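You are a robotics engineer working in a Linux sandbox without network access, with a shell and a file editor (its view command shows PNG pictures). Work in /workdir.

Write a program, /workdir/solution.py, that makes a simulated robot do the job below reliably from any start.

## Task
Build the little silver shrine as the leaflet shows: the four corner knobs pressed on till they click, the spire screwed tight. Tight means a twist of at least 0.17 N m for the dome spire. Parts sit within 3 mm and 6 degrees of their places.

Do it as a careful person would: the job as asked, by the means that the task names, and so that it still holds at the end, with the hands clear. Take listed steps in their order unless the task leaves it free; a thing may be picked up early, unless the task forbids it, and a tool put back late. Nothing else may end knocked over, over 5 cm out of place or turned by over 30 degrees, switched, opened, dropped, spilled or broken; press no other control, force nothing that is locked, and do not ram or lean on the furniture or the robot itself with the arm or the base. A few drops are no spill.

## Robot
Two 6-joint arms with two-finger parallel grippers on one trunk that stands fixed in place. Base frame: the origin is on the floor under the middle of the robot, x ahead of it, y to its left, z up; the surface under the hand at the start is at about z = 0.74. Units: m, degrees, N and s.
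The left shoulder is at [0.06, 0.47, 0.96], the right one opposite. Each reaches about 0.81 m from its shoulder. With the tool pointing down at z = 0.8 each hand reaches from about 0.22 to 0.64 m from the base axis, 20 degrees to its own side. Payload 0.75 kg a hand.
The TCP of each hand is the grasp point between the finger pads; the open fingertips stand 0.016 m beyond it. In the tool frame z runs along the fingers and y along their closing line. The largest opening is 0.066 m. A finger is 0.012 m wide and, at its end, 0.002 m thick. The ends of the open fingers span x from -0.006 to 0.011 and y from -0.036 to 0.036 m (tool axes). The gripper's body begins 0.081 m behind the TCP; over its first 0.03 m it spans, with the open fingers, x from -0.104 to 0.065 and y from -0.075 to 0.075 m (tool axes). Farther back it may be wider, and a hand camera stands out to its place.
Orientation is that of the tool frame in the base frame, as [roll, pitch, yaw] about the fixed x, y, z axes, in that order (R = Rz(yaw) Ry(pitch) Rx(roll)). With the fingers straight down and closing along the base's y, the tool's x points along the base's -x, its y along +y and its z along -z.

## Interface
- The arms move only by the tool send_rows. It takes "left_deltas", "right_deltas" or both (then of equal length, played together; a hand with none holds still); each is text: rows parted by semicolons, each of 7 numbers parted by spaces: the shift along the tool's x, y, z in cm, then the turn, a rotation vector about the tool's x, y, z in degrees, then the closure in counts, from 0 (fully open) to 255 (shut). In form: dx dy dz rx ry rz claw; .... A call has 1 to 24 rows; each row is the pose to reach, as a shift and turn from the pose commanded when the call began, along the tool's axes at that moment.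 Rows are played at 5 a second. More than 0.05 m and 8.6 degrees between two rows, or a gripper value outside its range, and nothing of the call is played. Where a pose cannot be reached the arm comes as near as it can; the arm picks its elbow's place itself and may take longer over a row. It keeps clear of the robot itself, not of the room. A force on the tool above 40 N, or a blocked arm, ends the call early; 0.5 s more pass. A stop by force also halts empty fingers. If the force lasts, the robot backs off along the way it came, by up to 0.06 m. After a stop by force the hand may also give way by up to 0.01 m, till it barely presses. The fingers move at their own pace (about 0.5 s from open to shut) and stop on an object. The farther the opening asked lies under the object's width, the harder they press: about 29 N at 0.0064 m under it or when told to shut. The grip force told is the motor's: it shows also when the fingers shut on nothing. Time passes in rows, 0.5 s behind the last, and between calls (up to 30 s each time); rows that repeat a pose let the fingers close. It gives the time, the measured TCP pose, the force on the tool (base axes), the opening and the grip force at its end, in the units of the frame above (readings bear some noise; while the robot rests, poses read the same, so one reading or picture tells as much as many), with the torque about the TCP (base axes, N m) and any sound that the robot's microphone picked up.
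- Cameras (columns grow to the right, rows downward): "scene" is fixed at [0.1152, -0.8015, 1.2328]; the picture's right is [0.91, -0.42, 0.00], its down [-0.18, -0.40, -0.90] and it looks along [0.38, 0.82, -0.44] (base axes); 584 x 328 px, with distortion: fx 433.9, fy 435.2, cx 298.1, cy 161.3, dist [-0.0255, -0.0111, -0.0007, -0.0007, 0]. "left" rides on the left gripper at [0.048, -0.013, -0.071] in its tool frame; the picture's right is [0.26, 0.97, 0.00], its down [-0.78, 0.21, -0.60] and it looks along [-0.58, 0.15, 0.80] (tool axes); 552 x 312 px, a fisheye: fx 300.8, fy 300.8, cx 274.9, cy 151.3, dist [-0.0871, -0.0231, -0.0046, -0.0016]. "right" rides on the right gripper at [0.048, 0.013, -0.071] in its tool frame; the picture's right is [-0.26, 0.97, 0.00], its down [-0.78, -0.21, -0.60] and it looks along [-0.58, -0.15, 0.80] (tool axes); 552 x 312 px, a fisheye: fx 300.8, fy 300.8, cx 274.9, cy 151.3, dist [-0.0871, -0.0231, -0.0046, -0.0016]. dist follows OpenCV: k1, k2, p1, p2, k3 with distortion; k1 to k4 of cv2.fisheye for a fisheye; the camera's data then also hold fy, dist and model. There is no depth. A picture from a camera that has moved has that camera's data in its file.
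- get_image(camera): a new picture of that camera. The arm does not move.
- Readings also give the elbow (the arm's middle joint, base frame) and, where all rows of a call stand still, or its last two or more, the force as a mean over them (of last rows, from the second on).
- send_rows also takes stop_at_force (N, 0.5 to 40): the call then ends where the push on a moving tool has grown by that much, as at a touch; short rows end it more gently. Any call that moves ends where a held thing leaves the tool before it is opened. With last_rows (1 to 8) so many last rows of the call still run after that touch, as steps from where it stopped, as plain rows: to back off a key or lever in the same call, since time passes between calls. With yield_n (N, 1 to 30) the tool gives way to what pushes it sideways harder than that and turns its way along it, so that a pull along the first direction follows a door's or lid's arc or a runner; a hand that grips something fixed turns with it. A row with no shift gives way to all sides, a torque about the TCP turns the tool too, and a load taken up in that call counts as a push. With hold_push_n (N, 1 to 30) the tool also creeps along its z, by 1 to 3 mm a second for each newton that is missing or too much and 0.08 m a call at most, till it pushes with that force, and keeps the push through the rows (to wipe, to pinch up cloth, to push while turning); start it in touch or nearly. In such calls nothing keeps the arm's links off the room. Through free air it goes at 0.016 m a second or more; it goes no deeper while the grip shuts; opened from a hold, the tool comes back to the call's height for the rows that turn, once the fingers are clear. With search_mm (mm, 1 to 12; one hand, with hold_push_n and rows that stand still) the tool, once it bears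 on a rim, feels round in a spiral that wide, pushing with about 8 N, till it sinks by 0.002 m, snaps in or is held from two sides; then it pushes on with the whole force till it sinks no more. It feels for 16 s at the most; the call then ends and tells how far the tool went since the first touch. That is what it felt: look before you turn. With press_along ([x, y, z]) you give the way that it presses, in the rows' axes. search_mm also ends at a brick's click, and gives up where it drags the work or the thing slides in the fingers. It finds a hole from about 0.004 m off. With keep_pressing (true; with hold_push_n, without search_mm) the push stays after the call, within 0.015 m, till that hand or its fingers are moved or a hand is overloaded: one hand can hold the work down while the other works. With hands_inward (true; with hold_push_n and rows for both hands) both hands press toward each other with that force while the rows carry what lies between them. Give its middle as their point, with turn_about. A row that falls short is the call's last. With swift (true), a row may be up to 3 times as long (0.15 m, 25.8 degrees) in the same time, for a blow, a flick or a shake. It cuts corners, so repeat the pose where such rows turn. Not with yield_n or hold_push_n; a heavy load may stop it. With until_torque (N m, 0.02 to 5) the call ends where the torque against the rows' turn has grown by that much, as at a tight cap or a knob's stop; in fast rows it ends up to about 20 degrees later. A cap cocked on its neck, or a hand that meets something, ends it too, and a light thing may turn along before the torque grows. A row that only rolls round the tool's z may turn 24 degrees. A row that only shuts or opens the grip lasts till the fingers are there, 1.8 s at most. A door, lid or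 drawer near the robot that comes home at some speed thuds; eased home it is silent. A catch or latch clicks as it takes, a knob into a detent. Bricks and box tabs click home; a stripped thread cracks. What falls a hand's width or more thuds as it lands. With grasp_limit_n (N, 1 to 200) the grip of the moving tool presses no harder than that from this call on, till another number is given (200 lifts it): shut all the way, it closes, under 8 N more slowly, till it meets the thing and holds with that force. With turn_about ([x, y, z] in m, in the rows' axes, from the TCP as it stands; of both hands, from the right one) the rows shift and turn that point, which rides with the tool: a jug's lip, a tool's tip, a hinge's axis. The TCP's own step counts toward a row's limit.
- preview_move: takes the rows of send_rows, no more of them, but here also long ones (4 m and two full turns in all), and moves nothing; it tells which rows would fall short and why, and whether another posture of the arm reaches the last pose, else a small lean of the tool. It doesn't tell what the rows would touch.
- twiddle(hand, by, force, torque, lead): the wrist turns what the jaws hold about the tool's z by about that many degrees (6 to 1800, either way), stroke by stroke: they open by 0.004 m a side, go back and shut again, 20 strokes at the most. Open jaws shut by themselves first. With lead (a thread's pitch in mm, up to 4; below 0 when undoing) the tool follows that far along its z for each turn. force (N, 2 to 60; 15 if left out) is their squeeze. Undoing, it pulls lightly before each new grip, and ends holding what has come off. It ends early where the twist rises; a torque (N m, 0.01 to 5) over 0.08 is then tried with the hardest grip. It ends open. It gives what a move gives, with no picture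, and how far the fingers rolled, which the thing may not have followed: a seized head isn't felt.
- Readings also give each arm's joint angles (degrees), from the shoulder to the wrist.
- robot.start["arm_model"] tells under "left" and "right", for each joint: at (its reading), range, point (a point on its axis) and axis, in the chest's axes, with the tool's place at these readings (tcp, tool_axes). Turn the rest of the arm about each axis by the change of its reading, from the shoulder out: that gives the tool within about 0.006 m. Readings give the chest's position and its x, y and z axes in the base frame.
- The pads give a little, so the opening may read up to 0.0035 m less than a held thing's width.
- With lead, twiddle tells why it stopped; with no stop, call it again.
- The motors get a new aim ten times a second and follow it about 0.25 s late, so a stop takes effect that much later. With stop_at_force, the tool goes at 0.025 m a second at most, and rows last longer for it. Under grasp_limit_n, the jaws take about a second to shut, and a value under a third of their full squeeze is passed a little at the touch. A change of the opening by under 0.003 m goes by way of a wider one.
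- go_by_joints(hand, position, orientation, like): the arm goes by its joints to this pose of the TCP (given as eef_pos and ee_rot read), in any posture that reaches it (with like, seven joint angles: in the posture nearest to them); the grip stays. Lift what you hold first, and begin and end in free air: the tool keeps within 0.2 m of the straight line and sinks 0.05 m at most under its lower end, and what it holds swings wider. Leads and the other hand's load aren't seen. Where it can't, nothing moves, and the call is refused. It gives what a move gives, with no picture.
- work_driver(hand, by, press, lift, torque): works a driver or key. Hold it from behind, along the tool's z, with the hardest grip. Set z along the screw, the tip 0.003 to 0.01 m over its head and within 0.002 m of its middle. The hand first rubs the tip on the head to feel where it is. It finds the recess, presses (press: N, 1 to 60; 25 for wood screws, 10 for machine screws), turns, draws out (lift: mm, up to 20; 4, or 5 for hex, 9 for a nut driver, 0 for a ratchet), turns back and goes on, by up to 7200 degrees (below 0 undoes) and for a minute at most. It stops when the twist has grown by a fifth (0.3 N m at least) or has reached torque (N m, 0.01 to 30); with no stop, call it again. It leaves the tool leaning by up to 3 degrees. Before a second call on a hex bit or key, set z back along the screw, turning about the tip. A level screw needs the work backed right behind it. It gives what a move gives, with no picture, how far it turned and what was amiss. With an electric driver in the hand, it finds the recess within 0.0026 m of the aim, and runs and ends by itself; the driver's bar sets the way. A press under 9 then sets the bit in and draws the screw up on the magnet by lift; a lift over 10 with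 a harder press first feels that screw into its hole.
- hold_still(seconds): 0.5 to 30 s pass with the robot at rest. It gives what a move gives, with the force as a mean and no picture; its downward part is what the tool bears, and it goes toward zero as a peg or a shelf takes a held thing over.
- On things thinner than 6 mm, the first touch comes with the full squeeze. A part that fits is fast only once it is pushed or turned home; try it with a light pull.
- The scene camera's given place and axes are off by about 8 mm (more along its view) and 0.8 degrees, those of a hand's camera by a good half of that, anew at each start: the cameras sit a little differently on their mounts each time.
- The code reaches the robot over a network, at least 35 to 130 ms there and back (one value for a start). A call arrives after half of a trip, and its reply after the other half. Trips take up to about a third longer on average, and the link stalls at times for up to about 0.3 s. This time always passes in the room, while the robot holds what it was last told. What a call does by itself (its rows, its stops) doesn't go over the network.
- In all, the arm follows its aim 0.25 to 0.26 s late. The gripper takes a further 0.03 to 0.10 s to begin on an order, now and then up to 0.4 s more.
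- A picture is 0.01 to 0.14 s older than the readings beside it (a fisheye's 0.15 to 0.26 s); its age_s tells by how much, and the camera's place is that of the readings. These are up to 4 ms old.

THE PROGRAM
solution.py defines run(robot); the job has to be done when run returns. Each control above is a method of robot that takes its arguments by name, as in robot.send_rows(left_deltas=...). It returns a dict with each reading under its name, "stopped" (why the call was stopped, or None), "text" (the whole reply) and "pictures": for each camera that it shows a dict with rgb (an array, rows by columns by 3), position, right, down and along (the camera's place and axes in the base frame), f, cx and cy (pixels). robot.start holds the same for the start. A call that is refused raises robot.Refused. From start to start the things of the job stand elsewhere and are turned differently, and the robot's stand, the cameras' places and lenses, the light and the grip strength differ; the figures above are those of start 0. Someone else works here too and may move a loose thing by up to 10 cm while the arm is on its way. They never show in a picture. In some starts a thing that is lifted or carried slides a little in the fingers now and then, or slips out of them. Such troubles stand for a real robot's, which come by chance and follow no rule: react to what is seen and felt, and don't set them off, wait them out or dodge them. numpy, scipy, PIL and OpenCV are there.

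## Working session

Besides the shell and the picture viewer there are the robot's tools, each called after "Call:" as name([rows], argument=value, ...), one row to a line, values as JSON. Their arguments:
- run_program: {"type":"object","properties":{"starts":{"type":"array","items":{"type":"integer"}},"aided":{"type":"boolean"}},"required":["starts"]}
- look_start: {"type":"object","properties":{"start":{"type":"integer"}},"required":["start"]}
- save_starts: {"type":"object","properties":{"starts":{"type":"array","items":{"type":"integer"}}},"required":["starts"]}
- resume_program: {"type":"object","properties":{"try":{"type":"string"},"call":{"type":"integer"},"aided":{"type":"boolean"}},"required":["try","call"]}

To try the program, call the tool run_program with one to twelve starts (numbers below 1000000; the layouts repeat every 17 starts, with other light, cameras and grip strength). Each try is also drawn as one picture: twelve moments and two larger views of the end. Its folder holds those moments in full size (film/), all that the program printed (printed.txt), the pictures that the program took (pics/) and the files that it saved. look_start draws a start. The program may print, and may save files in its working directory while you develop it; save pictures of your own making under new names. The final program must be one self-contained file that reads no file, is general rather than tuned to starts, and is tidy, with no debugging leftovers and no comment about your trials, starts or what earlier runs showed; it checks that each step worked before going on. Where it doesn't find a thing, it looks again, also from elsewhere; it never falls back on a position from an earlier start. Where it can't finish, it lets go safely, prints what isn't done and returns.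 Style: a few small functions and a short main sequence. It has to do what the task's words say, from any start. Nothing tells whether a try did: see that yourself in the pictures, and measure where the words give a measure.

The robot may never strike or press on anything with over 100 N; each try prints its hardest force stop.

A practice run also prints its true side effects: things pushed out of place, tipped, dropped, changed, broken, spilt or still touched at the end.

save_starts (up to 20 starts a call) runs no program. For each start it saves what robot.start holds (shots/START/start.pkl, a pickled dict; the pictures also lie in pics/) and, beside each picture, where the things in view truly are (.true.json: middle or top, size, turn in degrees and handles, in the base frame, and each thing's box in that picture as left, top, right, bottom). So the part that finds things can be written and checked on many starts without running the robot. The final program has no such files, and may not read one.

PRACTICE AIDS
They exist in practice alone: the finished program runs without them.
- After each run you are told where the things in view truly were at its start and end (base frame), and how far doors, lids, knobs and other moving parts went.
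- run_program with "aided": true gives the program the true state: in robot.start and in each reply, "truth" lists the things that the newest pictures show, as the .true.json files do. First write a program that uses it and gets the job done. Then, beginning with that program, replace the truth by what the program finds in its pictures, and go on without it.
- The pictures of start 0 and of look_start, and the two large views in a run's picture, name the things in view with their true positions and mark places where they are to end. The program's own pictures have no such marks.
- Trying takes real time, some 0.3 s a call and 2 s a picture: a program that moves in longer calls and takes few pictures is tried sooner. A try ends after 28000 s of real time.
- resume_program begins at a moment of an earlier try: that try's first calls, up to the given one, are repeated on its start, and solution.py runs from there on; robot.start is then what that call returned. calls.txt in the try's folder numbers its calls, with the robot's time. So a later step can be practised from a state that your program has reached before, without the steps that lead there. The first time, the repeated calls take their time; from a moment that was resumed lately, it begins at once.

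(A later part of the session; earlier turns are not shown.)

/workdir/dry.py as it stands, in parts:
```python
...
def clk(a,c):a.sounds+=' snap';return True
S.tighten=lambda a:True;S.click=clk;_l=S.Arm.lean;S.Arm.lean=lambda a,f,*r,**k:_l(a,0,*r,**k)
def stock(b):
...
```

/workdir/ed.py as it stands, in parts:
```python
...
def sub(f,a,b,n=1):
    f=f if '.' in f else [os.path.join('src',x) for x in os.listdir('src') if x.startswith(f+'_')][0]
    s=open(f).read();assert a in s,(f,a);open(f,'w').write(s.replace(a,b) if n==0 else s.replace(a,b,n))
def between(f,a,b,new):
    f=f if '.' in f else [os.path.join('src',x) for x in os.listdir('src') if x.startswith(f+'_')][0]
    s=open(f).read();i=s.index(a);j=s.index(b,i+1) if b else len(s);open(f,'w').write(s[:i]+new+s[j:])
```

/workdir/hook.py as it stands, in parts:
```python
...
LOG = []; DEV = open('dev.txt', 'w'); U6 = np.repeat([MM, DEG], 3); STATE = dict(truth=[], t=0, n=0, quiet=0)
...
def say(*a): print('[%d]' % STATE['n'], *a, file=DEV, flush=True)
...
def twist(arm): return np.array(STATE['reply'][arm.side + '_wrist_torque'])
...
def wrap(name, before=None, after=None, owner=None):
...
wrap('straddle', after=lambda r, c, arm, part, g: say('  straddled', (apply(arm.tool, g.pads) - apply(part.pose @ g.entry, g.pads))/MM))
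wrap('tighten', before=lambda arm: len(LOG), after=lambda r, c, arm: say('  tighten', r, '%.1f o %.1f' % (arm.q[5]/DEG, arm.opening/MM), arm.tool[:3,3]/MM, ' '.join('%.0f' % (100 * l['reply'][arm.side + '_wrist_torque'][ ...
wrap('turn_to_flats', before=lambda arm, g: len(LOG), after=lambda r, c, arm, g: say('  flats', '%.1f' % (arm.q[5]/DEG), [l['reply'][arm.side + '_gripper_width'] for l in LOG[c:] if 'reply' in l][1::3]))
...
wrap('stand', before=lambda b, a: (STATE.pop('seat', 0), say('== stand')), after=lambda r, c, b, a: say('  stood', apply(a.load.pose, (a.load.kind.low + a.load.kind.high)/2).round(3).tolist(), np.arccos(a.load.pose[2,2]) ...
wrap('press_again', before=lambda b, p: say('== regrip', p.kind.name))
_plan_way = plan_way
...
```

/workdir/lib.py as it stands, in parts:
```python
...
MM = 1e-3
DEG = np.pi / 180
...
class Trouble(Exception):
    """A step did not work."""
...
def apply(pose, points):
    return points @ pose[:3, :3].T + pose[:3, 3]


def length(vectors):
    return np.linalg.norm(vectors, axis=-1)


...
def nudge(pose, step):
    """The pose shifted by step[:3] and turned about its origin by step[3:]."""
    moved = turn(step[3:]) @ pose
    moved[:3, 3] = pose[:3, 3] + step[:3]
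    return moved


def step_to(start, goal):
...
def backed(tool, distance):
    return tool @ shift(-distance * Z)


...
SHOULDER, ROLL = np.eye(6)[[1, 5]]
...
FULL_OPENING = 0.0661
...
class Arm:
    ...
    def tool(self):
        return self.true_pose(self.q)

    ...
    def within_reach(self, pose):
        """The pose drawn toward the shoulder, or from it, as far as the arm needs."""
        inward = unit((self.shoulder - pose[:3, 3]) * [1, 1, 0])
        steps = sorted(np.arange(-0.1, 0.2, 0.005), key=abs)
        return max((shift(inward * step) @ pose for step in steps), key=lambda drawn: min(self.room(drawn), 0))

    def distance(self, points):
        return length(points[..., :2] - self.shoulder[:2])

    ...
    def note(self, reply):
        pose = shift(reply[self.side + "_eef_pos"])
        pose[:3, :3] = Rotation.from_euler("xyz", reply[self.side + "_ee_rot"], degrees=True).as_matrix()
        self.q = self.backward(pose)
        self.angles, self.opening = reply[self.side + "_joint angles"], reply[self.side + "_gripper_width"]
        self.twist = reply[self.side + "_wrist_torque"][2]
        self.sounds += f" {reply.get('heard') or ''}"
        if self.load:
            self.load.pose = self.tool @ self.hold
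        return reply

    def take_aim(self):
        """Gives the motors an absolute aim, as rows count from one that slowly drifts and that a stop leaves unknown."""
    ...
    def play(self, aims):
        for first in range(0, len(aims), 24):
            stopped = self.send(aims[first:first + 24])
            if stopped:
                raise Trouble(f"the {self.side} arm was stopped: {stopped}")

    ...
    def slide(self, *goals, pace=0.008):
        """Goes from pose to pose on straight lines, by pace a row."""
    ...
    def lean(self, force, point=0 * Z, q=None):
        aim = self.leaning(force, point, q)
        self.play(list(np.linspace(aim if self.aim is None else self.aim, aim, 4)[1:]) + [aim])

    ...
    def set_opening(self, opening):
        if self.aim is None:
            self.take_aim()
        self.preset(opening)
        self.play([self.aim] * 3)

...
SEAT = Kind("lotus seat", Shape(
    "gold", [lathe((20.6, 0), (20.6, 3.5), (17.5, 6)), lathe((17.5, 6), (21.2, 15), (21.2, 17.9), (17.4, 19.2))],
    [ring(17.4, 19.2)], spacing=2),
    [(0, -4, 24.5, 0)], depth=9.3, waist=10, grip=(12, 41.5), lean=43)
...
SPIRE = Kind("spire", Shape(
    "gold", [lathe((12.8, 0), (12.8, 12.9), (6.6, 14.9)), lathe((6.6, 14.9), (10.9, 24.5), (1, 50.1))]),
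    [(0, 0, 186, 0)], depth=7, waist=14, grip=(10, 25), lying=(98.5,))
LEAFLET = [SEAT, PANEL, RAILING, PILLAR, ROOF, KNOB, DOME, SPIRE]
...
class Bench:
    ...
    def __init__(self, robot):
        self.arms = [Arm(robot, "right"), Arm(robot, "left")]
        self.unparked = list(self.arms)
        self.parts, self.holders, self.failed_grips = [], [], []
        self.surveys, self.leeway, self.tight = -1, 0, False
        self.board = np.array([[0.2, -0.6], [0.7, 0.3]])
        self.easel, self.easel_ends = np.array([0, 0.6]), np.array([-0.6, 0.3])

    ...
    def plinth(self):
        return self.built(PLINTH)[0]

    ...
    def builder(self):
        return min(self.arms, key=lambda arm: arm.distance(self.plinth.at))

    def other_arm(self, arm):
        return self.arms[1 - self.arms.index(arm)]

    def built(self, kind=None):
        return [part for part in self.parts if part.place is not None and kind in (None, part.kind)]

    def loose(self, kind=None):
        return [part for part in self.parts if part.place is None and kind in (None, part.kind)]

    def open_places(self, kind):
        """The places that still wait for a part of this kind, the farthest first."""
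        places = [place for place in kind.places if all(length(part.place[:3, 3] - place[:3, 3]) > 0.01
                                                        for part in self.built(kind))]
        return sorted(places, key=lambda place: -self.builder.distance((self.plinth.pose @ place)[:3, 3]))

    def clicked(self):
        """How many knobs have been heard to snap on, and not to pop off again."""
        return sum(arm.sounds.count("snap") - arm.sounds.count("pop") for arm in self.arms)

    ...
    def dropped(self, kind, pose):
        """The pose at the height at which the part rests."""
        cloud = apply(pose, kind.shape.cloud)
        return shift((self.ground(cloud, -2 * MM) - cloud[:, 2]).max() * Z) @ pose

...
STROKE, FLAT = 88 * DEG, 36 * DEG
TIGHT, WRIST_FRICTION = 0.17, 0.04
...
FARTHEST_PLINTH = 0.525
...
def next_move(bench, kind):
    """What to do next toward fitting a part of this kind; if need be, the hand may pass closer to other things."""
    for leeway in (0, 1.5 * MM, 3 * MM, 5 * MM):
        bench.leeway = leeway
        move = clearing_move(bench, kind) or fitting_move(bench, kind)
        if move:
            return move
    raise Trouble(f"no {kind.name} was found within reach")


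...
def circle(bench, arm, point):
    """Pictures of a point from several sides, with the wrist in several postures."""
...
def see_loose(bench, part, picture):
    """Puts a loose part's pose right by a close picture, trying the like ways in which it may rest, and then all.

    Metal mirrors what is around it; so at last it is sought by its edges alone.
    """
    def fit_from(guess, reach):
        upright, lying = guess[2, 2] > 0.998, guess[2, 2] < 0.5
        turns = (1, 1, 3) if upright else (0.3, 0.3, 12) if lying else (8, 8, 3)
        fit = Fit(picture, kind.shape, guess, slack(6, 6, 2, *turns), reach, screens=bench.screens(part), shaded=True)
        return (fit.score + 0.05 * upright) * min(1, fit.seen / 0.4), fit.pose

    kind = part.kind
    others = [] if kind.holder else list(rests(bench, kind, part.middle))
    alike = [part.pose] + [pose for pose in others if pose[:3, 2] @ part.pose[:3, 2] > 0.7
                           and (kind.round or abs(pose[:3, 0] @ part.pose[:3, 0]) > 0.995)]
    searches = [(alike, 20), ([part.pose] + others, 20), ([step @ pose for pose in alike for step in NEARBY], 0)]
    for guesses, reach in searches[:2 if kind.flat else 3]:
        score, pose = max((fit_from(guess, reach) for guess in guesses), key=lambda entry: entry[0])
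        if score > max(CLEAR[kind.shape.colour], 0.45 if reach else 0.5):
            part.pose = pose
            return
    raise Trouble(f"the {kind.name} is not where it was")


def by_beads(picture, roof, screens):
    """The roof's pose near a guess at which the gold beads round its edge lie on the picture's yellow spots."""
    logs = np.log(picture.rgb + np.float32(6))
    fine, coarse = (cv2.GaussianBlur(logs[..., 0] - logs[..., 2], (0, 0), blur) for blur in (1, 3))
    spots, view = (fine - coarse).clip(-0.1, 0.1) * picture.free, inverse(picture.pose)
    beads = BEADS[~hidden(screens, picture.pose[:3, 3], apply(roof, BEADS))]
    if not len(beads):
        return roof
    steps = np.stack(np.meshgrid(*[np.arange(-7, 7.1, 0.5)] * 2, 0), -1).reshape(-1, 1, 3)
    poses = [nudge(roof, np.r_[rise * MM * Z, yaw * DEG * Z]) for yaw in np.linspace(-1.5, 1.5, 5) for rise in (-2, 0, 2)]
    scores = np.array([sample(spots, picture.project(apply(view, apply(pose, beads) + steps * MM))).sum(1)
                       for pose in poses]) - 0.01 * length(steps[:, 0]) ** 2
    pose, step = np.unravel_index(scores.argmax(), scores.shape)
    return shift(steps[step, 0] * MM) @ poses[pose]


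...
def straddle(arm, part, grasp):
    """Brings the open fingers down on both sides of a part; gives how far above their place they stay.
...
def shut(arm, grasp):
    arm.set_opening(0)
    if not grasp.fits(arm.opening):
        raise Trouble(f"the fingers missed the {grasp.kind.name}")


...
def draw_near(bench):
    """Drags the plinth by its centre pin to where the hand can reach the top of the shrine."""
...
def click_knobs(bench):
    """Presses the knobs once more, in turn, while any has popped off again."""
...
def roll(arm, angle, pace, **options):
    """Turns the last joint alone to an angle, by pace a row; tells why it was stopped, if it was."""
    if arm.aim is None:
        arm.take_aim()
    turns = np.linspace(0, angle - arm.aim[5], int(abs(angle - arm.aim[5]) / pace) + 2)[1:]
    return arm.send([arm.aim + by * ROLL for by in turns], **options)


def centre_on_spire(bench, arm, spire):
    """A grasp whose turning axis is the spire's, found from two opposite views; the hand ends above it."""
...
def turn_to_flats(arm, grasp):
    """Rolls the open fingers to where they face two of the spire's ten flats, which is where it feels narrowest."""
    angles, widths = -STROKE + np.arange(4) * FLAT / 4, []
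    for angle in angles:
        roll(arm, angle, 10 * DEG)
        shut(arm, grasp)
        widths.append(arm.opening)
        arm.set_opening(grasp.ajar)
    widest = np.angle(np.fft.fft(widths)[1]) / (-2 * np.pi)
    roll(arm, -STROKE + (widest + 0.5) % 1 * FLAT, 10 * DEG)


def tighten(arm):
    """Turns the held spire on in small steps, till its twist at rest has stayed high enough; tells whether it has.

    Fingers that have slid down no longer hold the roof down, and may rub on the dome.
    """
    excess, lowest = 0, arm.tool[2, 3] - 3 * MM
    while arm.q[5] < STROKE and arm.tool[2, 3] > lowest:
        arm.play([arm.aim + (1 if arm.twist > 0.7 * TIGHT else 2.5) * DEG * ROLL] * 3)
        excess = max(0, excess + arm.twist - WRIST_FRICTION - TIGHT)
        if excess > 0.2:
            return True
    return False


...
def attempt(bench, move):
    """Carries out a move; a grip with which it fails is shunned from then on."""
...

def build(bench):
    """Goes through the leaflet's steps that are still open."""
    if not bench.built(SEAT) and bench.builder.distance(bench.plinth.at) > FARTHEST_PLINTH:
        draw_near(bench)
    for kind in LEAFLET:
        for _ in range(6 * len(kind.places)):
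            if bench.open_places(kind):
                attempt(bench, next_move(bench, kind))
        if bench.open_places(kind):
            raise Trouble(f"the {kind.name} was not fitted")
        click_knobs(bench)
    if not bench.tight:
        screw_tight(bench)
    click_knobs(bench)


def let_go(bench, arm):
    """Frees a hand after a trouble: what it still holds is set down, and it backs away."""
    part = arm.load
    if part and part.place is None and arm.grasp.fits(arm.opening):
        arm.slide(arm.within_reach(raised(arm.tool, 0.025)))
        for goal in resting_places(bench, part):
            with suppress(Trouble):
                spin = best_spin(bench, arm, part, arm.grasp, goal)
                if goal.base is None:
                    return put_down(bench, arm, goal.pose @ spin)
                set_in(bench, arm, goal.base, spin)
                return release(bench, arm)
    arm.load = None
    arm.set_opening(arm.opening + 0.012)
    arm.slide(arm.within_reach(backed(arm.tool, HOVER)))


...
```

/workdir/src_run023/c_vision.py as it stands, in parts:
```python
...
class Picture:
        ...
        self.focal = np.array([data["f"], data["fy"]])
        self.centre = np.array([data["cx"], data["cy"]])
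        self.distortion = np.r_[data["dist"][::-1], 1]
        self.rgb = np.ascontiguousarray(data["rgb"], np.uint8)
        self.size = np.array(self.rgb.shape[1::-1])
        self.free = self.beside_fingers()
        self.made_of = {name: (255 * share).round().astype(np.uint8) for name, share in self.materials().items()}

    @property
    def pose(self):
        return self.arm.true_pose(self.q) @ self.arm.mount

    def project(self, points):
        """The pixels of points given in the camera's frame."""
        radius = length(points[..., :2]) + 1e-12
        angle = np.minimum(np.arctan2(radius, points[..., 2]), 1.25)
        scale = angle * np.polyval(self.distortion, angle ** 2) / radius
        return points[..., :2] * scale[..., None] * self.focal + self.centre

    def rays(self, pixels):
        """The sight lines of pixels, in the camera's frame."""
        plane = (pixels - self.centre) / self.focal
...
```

```bash
cd /workdir && cat > e2.py <<'E'
from ed import *
sub('k','''    for guesses, reach in searches[:2 if kind.flat else 3]:''','''    for guesses, reach in searches[1 if part.lying else 0:2 if kind.flat else 3]:''')
sub('k','''def by_beads(''','''def look_closer(bench, kind):
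    """Takes a close picture of each loose part of a kind, as it may rest otherwise than it seemed to from afar."""
    for part in bench.loose(kind):
        arm = min(bench.arms, key=lambda arm: arm.distance(part.at))
        for picture in circle(bench, arm, part.middle):
            with suppress(Trouble):
                see_loose(bench, part, picture)
                part.pose = bench.dropped(kind, part.pose)
                break


def by_beads(''')
sub('h','''            return move
    raise Trouble(f"no {kind.name} was found within reach")
''','''            return move
    return None
''')
sub('h','''    """What to do next toward fitting a part of this kind; if need be, the hand may pass closer to other things."""''',
'''    """What to do next toward fitting a part of this kind, if anything; at need the hand may pass closer to things."""''')
between('l','def build(bench)','def let_go','''def fit_all(bench, kind):
    """Fits a part of this kind to each of its places."""
    for _ in range(10 * len(kind.places)):
        if not bench.open_places(kind):
            return
        move = next_move(bench, kind)
        if move is None:
            look_closer(bench, kind)
            move = next_move(bench, kind)
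        if move is None:
            raise Trouble(f"no {kind.name} was found within reach")
        attempt(bench, move)
    raise Trouble(f"the {kind.name} was not fitted")


def build(bench):
    """Goes through the leaflet's steps that are still open."""
    if not bench.built(SEAT) and bench.builder.distance(bench.plinth.at) > FARTHEST_PLINTH:
        draw_near(bench)
    for kind in LEAFLET:
        fit_all(bench, kind)
        click_knobs(bench)
    while bench.turns_left > 0 and not bench.tight:
        screw_tight(bench)
        click_knobs(bench)


''')
sub('g','''        self.surveys, self.leeway, self.tight = -1, 0, False
''','''        self.surveys, self.leeway = -1, 0
        self.spire_down, self.spare_twist, self.turns_left = False, 0, 24
''')
sub('g','''    def other_arm(self''','''    @property
    def tight(self):
        """Whether enough readings of the spire's twist have been above the mark, by enough in sum."""
        return self.spare_twist > 0.15

    def other_arm(self''')
sub('d','''        self.twist = reply[self.side + "_wrist_torque"][2]''','''        self.twist, self.squeeze = reply[self.side + "_wrist_torque"][2], reply[self.side + "_grasp_force"]''')
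sub('k','(widest + 0.5) % 1','(widest + 0.42) % 1')
between('k','def tighten(arm)',None,'''def tighten(bench, arm):
    """Turns the held spire on in small steps, and sums up by how much its twist at rest stays above the mark.

    It ends early when the fingers slide down or a knob pops, as the roof is then no longer held firmly.
    """
    spare, most, lowest = 0, 0, arm.tool[2, 3] - 3 * MM
    while most < 0.25 and arm.q[5] < STROKE and arm.tool[2, 3] > lowest and bench.clicked() >= 4:
        arm.play([arm.aim + (1 if arm.twist > 0.7 * TIGHT else 2.5) * DEG * ROLL] * 3)
        spare = max(0, spare + arm.twist - WRIST_FRICTION - TIGHT)
        most = max(most, spare)
    bench.spare_twist += most if most > 0.05 else 0


def screw_tight(bench):
    """Runs the spire down in strokes of the last joint till it stops, then tightens it while the knobs stay on.

    Off the spire's axis the hand would sway the shrine; too low, it would rub on the dome and feel a false twist.
    Pressing down steadies the roof, but takes up friction, of which a weak grip has little.
    """
    def centre():
        for _ in range(3):
            arm.take_aim()
            miss = apply(arm.tool, grasp.pads) - apply(spire.pose, grasp.point)
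            if length(miss[:2]) < 1.2 * MM and -3 * MM < miss[2] < 1.5 * MM:
                return
            straddle(arm, spire, grasp)

    arm, spire = bench.builder, bench.built(SPIRE)[0]
    grasp, share = centre_on_spire(bench, arm, spire), 0.75
    while bench.turns_left > 0 and not bench.tight and (bench.clicked() >= 4 or not bench.spire_down):
        roll(arm, -STROKE, 20 * DEG)
        centre()
        if bench.spire_down:
            turn_to_flats(arm, grasp)
        centred = arm.q
        shut(arm, grasp)
        if bench.spire_down:
            arm.lean(np.clip(share * (arm.squeeze - 19), 1.5, 9), q=centred)
            tighten(bench, arm)
            share *= 0.65
        else:
            arm.lean(2, q=centred)
            bench.spire_down = bool(roll(arm, STROKE, 8 * DEG, until_torque=0.08))
        bench.turns_left -= 1
        arm.lean(0, q=np.where(SHOULDER + ROLL, arm.q, centred))
        arm.set_opening(grasp.wide)
    arm.set_opening(FULL_OPENING)
    arm.slide(backed(arm.tool, 0.02), arm.within_reach(backed(arm.tool, 0.06)))
''')
sub('hook.py',"wrap('tighten', before=lambda arm: len(LOG), after=lambda r, c, arm: say('  tighten', r,","wrap('tighten', before=lambda b, arm: len(LOG), after=lambda r, c, b, arm: say('  tighten F%.0f %.2f' % (arm.squeeze, b.spare_twist),")
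sub('hook.py',"wrap('press_again',","wrap('look_closer', before=lambda b, k: say('== closer', k.name))\nwrap('press_again',")
sub('dry.py',"S.tighten=lambda a:True;","S.tighten=lambda b,a:setattr(b,'spare_twist',1);")
E
python3 e2.py && cat src/c_vision.py src/f_calibration.py
```

```text
# ------------------------------------------------------------------ vision

def nominal_mount(sign):
    """A hand camera's pose in its tool's frame."""
    axes = np.array([[-0.2565 * sign, 0.9665, 0], [-0.7758, -0.2058 * sign, -0.5965], [-0.5765, -0.153 * sign, 0.8026]])
    pose = shift([0.048, 0.013 * sign, -0.071])
    pose[:3, :3] = Rotation.from_matrix(axes.T).as_matrix()
    return pose


# Sections of a finger in the tool's frame (mm): z, lowest x, highest x, and y from the pad's plane, inner and outer.
FINGER = np.array([[16, -1.8, 8.1, 0.1, 1.9], [-32, -19.2, 17.6, 4.9, 23], [-62, -30, 28, 5, 42]])


def finger_corners(opening, side, sections=FINGER):
    return np.array([[x * MM, side * (opening / 2 + y * MM), z * MM]
                     for z, *rest in sections for x in rest[:2] for y in rest[2:]])


def ramp(values, start, end):
    return np.clip((values - start) / (end - start), 0, 1).astype(np.float32)


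def sample(image, pixels):
    flat = pixels.reshape(len(pixels), -1, 2).astype(np.float32)
    values = cv2.remap(image, flat, None, cv2.INTER_LINEAR, borderMode=cv2.BORDER_REPLICATE)
    return values.reshape(pixels.shape[:-1] + image.shape[2:]).astype(np.float32)


class Picture:
    """A hand camera's picture, with where it was taken and what its pixels are made of (0 to 255)."""

    def __init__(self, data, arm):
        self.data, self.arm, self.q, self.opening = data, arm, arm.q, arm.opening
        self.focal = np.array([data["f"], data["fy"]])
        self.centre = np.array([data["cx"], data["cy"]])
        self.distortion = np.r_[data["dist"][::-1], 1]
        self.rgb = np.ascontiguousarray(data["rgb"], np.uint8)
        self.size = np.array(self.rgb.shape[1::-1])
        self.free = self.beside_fingers()
        self.made_of = {name: (255 * share).round().astype(np.uint8) for name, share in self.materials().items()}

    @property
    def pose(self):
        return self.arm.true_pose(self.q) @ self.arm.mount

    def project(self, points):
        """The pixels of points given in the camera's frame."""
        radius = length(points[..., :2]) + 1e-12
        angle = np.minimum(np.arctan2(radius, points[..., 2]), 1.25)
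        scale = angle * np.polyval(self.distortion, angle ** 2) / radius
        return points[..., :2] * scale[..., None] * self.focal + self.centre

    def rays(self, pixels):
        """The sight lines of pixels, in the camera's frame."""
        plane = (pixels - self.centre) / self.focal
        angles = np.linspace(0, 1.25, 200)
        angle = np.interp(length(plane), angles * np.polyval(self.distortion, angles ** 2), angles)[..., None]
        return np.concatenate([np.sin(angle) * unit(plane), np.cos(angle)], -1)

    def finger_pixels(self, sections):
        covered = np.zeros(self.rgb.shape[:2], np.uint8)
        for side in (-1, 1):
            for pair in zip(sections, sections[1:]):
                corners = apply(inverse(self.arm.mount), finger_corners(self.opening, side, pair))
                hull = cv2.convexHull((corners[:, :2] / corners[:, 2:].clip(0.004)).astype(np.float32))[:, 0]
                loop = np.vstack([np.linspace(a, b, 12) for a, b in zip(hull, np.roll(hull, -1, 0))])
                cv2.fillPoly(covered, [self.project(np.c_[loop, np.ones(len(loop))]).round().astype(np.int32)], 1)
        return covered

    def beside_fingers(self):
        """One where the picture shows the room, zero on the fingers and around the lens's circle."""
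        free = 1 - cv2.dilate(self.finger_pixels(FINGER), np.ones((7, 7), np.uint8))
        free &= cv2.circle(np.zeros_like(free), self.centre.round().astype(int).tolist(), 268, 1, -1)
        return cv2.copyMakeBorder(free[3:-3, 3:-3], 3, 3, 3, 3, cv2.BORDER_CONSTANT)

    def materials(self):
        """How much each pixel looks like each material, with the grey fingers as white balance."""
        smooth = cv2.GaussianBlur(self.rgb.astype(np.float32), (0, 0), 0.7)
        logs = np.log(smooth + 6)
        warm, yellow, bright = logs[..., 0] - logs[..., 1], logs[..., 1] - logs[..., 2], smooth.max(2)
        fingers = (self.finger_pixels(FINGER[:2]) > 0) & (bright < 80) & (warm > -0.1)
        if fingers.sum() > 500:
            warm, yellow = warm - np.median(warm[fingers]), yellow - np.median(yellow[fingers])
        gold = ramp(yellow, 0.36, 0.62) * ramp(warm, -0.16, -0.04)
        tint = warm + 0.5 * yellow
        grey = np.maximum(ramp(tint, -0.19, -0.11) * ramp(tint, 0.24, 0.14), ramp(smooth.min(2), 205, 230))
        return {"gold": np.maximum(gold, ramp(warm, 0.42, 0.6)), "silver": grey * ramp(bright, 35, 60),
                "wood": ramp(tint, 0.05, 0.2) * (1 - gold), "felt": ramp(warm, -0.2, -0.3), "dark": ramp(bright, 95, 60)}


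class Trace:
    """The edges that a shape at a pose should show in a picture; where it is shaded, its own colour counts less."""

    def __init__(self, picture, camera, shape, pose, screens=(), masked=True, shaded=False):
        self.picture, self.shape, self.view, self.shaded = picture, shape, inverse(camera), shaded
        index, self.outline = shape.edges_seen(apply(inverse(pose), camera[:3, 3]))
        self.points = apply(pose, shape.points[index])
        self.pixels = self.project(self.points)
        along = self.project(self.points + 0.1 * MM * shape.along[index] @ pose[:3, :3].T) - self.pixels
        outward = self.project(self.points + 0.1 * MM * (shape.first + shape.second)[index] @ pose[:3, :3].T)
        self.normals = unit(along[:, ::-1] * [1, -1])
        self.normals *= np.where(((outward - self.pixels) * self.normals).sum(1) < 0, -1, 1)[:, None]
        self.weight = np.minimum(length(along) * 10 * shape.spacing * shape.weight[index] / 3, 1)
        self.whole = self.weight.sum() + 1e-9
        if len(index):
            inside = ((self.pixels > 3) & (self.pixels < picture.size - 4)).all(1)
            self.weight *= inside * (sample(picture.free, self.pixels) if masked else 1)
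        self.weight *= ~hidden(screens, camera[:3, 3], self.points)
        keep = self.weight > 0
        self.points, self.pixels, self.normals, self.outline, self.weight = (
            values[keep] for values in (self.points, self.pixels, self.normals, self.outline, self.weight))

    def project(self, points):
        return self.picture.project(apply(self.view, points))

    def matches(self, spread):
        """How far out along each normal the picture has the edge (pixels), and how clear it is."""
        steps = np.arange(-np.ceil(2.5 * spread) - 3, np.ceil(2.5 * spread) + 3.1, 0.5)
        line = self.pixels[:, None] + steps[:, None] * self.normals[:, None]
        across = self.normals[:, None, ::-1] * [1, -1]
        colours = sum(sample(self.picture.rgb, line + side * across) for side in (-1, 0, 1)) / 3
        material = sample(self.picture.made_of[self.shape.colour], line) / 255
        slope = length(colours[:, 6:-4] - colours[:, 4:-6])
        inner, outer = material[:, :-10], material[:, 10:]
        own = 0.65 + 0.5 * inner if self.shaded else (0.15 + inner) * ((inner > outer + 0.2) | (self.shape.colour != "gold"))
        fitting = np.where(self.outline[:, None], own * (1.3 - outer) / 1.5, 0.5)
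        clearness = (slope ** 2 / (slope ** 2 + 10 ** 2) * fitting)[:, 1:-1]
        peak = (slope[:, 1:-1] >= slope[:, :-2]) & (slope[:, 1:-1] > slope[:, 2:])
        score = peak * clearness * slope[:, 1:-1] ** 0.3 * np.exp(-0.5 * (steps[6:-6] / spread) ** 2)
        rows, best = np.arange(len(score)), score.argmax(1)
        before, top, after = (slope[rows, best + k] for k in range(3))
        offset = steps[6 + best] + 0.25 * (before - after) / np.minimum(before - 2 * top + after, -1e-6)
        return offset, np.minimum(2 * clearness[rows, best], 1) * (score[rows, best] > 0)

    def best_shift(self, reach):
        """The sideways step (pixels) at which the outline best parts the material from the rest."""
        every = np.flatnonzero(self.outline)[::1 + self.outline.sum() // 120]
        if len(every) < 4:
            return np.zeros(2), 0
        steps = np.linspace(-reach, reach, 2 * min(int(reach / 1.5) + 1, 16) + 1)
        shifts = np.stack(np.meshgrid(steps, steps), -1).reshape(-1, 2)
        gap = max(2, steps[1] - steps[0])
        material = cv2.GaussianBlur(self.picture.made_of[self.shape.colour] / np.float32(255), (0, 0), gap / 2)
        places = self.pixels[every] + shifts[:, None]
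        contrast = sample(material, places - gap * self.normals[every]) - sample(material, places + gap * self.normals[every])
        scores = (contrast * sample(self.picture.free, places)) @ self.weight[every] / self.weight[every].sum()
        best = np.argmax(scores - 0.05 * (length(shifts) / reach) ** 2)
        return shifts[best], scores[best]

    def jacobian(self, origin):
        """How the edges move along their normals as the shape is nudged."""
        motions = [step[:3] + np.cross(step[3:], self.points - origin) for step in np.eye(6)]
        return np.stack([((self.project(self.points + 1e-5 * motion) - self.pixels) * self.normals).sum(1) / 1e-5
                         for motion in motions], 1)


class Fit:
    """A pose that lays a shape's edges on a picture's.

    covariance tells how far the pose may be from the guess; reach is how many pixels aside the shape
    is sought first. score is the share of edges found, seen the share in view.
    """

    def __init__(self, picture, shape, guess, covariance, reach=0, camera=None, spreads=(4, 3, 2, 1.3, 1.1), **options):
        camera = picture.pose if camera is None else camera
        prior = np.linalg.inv(covariance)
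        self.pose, self.score, self.seen, self.information = guess, 0, 0, prior
        for count, spread in enumerate(((reach,) if reach else ()) + tuple(spreads)):
            trace = Trace(picture, camera, shape, self.pose, **options)
            if len(trace.points) < 6:
                self.score = self.seen = 0
                return
            if reach and count == 0:
                offset, clearness, spread = trace.normals @ trace.best_shift(reach)[0], 1, 3
            else:
                offset, clearness = trace.matches(spread)
            jacobian, pull = trace.jacobian(self.pose[:3, 3]), prior @ step_to(self.pose, guess)
            step = np.zeros(6)
            for again in range(4):
                miss = offset - jacobian @ step
                outlier = (miss / (0.6 * spread)) ** 2 * (again > 0)
                weighted = jacobian.T * (trace.weight * clearness / (1 + outlier) ** 2 / spread ** 2)
                self.information = weighted @ jacobian + prior
                step = np.linalg.solve(self.information, weighted @ offset + pull)
            self.pose = nudge(self.pose, step)
        self.score = trace.weight @ (clearness * (abs(miss) < 0.9)) / trace.weight.sum()
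        self.seen = trace.weight.sum() / trace.whole



# ------------------------------------------------------------- calibration

def find_mount(arm, pictures):
    """Finds the camera's place on the hand from the outline of the open fingers."""
    fingers = Shape("dark", [finger_corners(FULL_OPENING, side, FINGER[:2]) / MM for side in (-1, 1)], spacing=1)
    fingers.weight[fingers.points[:, 2] < -0.030] = 0
    mean = Picture(dict(pictures[0].data, rgb=np.mean([picture.rgb for picture in pictures], 0)), arm)
    mean.free[:] = 1
    nominal = nominal_mount(arm.sign)
    fits = [Fit(mean, fingers, shift(depth * MM * nominal[:3, 2]), slack(6, 6, 6, 0.4, 0.4, 0.4), reach=30,
                camera=nominal, spreads=(6, 4, 3, 2, 1.5, 1.2), masked=False) for depth in (-6, 0, 6)]
    arm.mount = inverse(max(fits, key=lambda fit: fit.score).pose) @ nominal


def find_offsets(arms, sightings, guess):
    """Finds the joints' offsets, and the plinth's pose, from sightings of it: pictures, each with a fit."""
    seen = [(picture, inverse(picture.pose) @ fit.pose) for picture, fit in sightings]
    scale = np.r_[50 * MM, 50 * MM, MM, 0.3 * DEG, 0.3 * DEG, 0.3,
                  np.tile([0.7 * DEG] * 3 + [2 * DEG] * 3 + [2 * MM, 2 * MM, 5 * MM], len(arms))]
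    noise = np.array([MM, MM, 1.5 * MM, 0.6 * DEG, 0.6 * DEG, 0.4 * DEG])

    def adopt(scaled):
        for arm, values in zip(arms, (scaled * scale)[6:].reshape(-1, 9)):
            arm.offsets, arm.base_error = USUAL_OFFSETS + values[:6], values[6:]
        return nudge(guess, (scaled * scale)[:6])

    def misses(scaled):
        plinth = adopt(scaled)
        errors = [step_to(inverse(picture.pose) @ plinth, pose) / noise / max(1, length(pose[:3, 3]) / 0.22) ** 2
                  for picture, pose in seen]
        return np.r_[np.ravel(errors), scaled]

    return adopt(least_squares(misses, np.zeros(len(scale)), loss="soft_l1", max_nfev=25).x)
```

```bash
cd /workdir; ls; wc -l src/*.py; cat src/l_main.py
```

```text
b1.py
b2.py
b3.py
b4.py
b5.npy
b5.py
b6.py
b7.py
b8.py
b9.py
body.pkl
build.py
bundle.py
c1.py
c10.py
c2.py
c3.py
c4.py
c5.py
c6.py
c7.py
c8.py
c9.py
calls.py
cam0.py
d1.py
d2.py
d3.py
d4.py
d5.py
d6.py
d7.py
d8.py
dev.py
dev.txt
dry.py
dry2.py
dry_all.sh
e1.py
e2.py
e3.py
e4.py
e5.py
e6.py
e7.py
e8.py
e9.py
ed.py
f1.py
finger.pkl
fit0.py
fv.py
h1.py
h2.py
h3.py
hook.py
k1.py
k10.py
k11.py
k12.py
k2.py
k3.py
k4.py
k5.py
k6.py
k7.py
k8.py
k9.py
kin19.pkl
kin3.pkl
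kin38.pkl
kin57.pkl
kin76.pkl
kin95.pkl
l1.py
l2.py
l3.py
l4.py
l5.py
lg.sh
lg2.sh
lib.py
lib0.py
lib1.py
m1.py
m_all.py
m_finger.py
m_holder.py
m_knob.py
m_pl2.py
m_plinth.py
mkres.py
mont.py
o1.txt
o2.txt
p1.py
p2.py
p3.py
p4.py
p5.py
pics
q1.py
q2.py
q3.py
q4.py
q5.py
q6.py
q7.py
q8.py
r1.py
r2.py
r3.py
r4.py
r5.py
rr.py
runs
s1.py
sh.py
shots
show.py
solution.py
src
src_ctx10a
src_ctx4
src_ctx7
src_ctx9a
src_run018
src_run020
src_run021
src_run022
src_run023
st1.py
st2.py
st3.py
st4.py
st5.py
st6.py
start0
t1.py
t10.py
t11.py
t12.py
t2.py
t3.py
t4.py
t5.py
t6.py
t7.py
t8.py
t9.py
tab.py
track.py
v
w1.py
w2.py
w3.py
w4.py
w5.py
x1.py
x_body.py
x_data.py
x_e.py
x_exp1.py
x_res.py
x_truth.py
y1.py
   97 src/a_geometry.py
   87 src/b_shapes.py
  190 src/c_vision.py
  241 src/d_arm.py
  109 src/e_parts.py
   35 src/f_calibration.py
  122 src/g_bench.py
  254 src/h_planning.py
  153 src/i_recognition.py
  109 src/j_survey.py
  461 src/k_handling.py
   76 src/l_main.py
 1934 total


# --------------------------------------------------------------------- job

def attempt(bench, move):
    """Carries out a move; a grip with which it fails is shunned from then on."""
    grip = move.part.pose @ move.grasp.entry
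    try:
        carry_out(bench, move)
    except Trouble:
        bench.failed_grips.append(grip)
        raise


def fit_all(bench, kind):
    """Fits a part of this kind to each of its places."""
    for _ in range(10 * len(kind.places)):
        if not bench.open_places(kind):
            return
        move = next_move(bench, kind)
        if move is None:
            look_closer(bench, kind)
            move = next_move(bench, kind)
        if move is None:
            raise Trouble(f"no {kind.name} was found within reach")
        attempt(bench, move)
    raise Trouble(f"the {kind.name} was not fitted")


def build(bench):
    """Goes through the leaflet's steps that are still open."""
    if not bench.built(SEAT) and bench.builder.distance(bench.plinth.at) > FARTHEST_PLINTH:
        draw_near(bench)
    for kind in LEAFLET:
        fit_all(bench, kind)
        click_knobs(bench)
    while bench.turns_left > 0 and not bench.tight:
        screw_tight(bench)
        click_knobs(bench)


def let_go(bench, arm):
    """Frees a hand after a trouble: what it still holds is set down, and it backs away."""
    part = arm.load
    if part and part.place is None and arm.grasp.fits(arm.opening):
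        arm.slide(arm.within_reach(raised(arm.tool, 0.025)))
        for goal in resting_places(bench, part):
            with suppress(Trouble):
                spin = best_spin(bench, arm, part, arm.grasp, goal)
                if goal.base is None:
                    return put_down(bench, arm, goal.pose @ spin)
                set_in(bench, arm, goal.base, spin)
                return release(bench, arm)
    arm.load = None
    arm.set_opening(arm.opening + 0.012)
    arm.slide(arm.within_reach(backed(arm.tool, HOVER)))


def run(robot):
    bench = Bench(robot)
    for _ in range(16):
        try:
            take_stock(bench)
            build(bench)
            break
        except (Trouble, robot.Refused) as trouble:
            print("Trouble:", trouble)
            for arm in list(bench.unparked):
                with suppress(Trouble, robot.Refused):
                    let_go(bench, arm)
    for arm in bench.arms:
        with suppress(Trouble, robot.Refused):
            park(bench, arm)
    missing = [kind.name for kind in LEAFLET if len(bench.built(kind)) < len(kind.places)]
    missing += ["clicking the knobs"] * (bench.clicked() < 4) + ["tightening the spire"] * (not bench.tight)
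    print("Not done: " + ", ".join(missing) if missing else "The shrine is built.")
```

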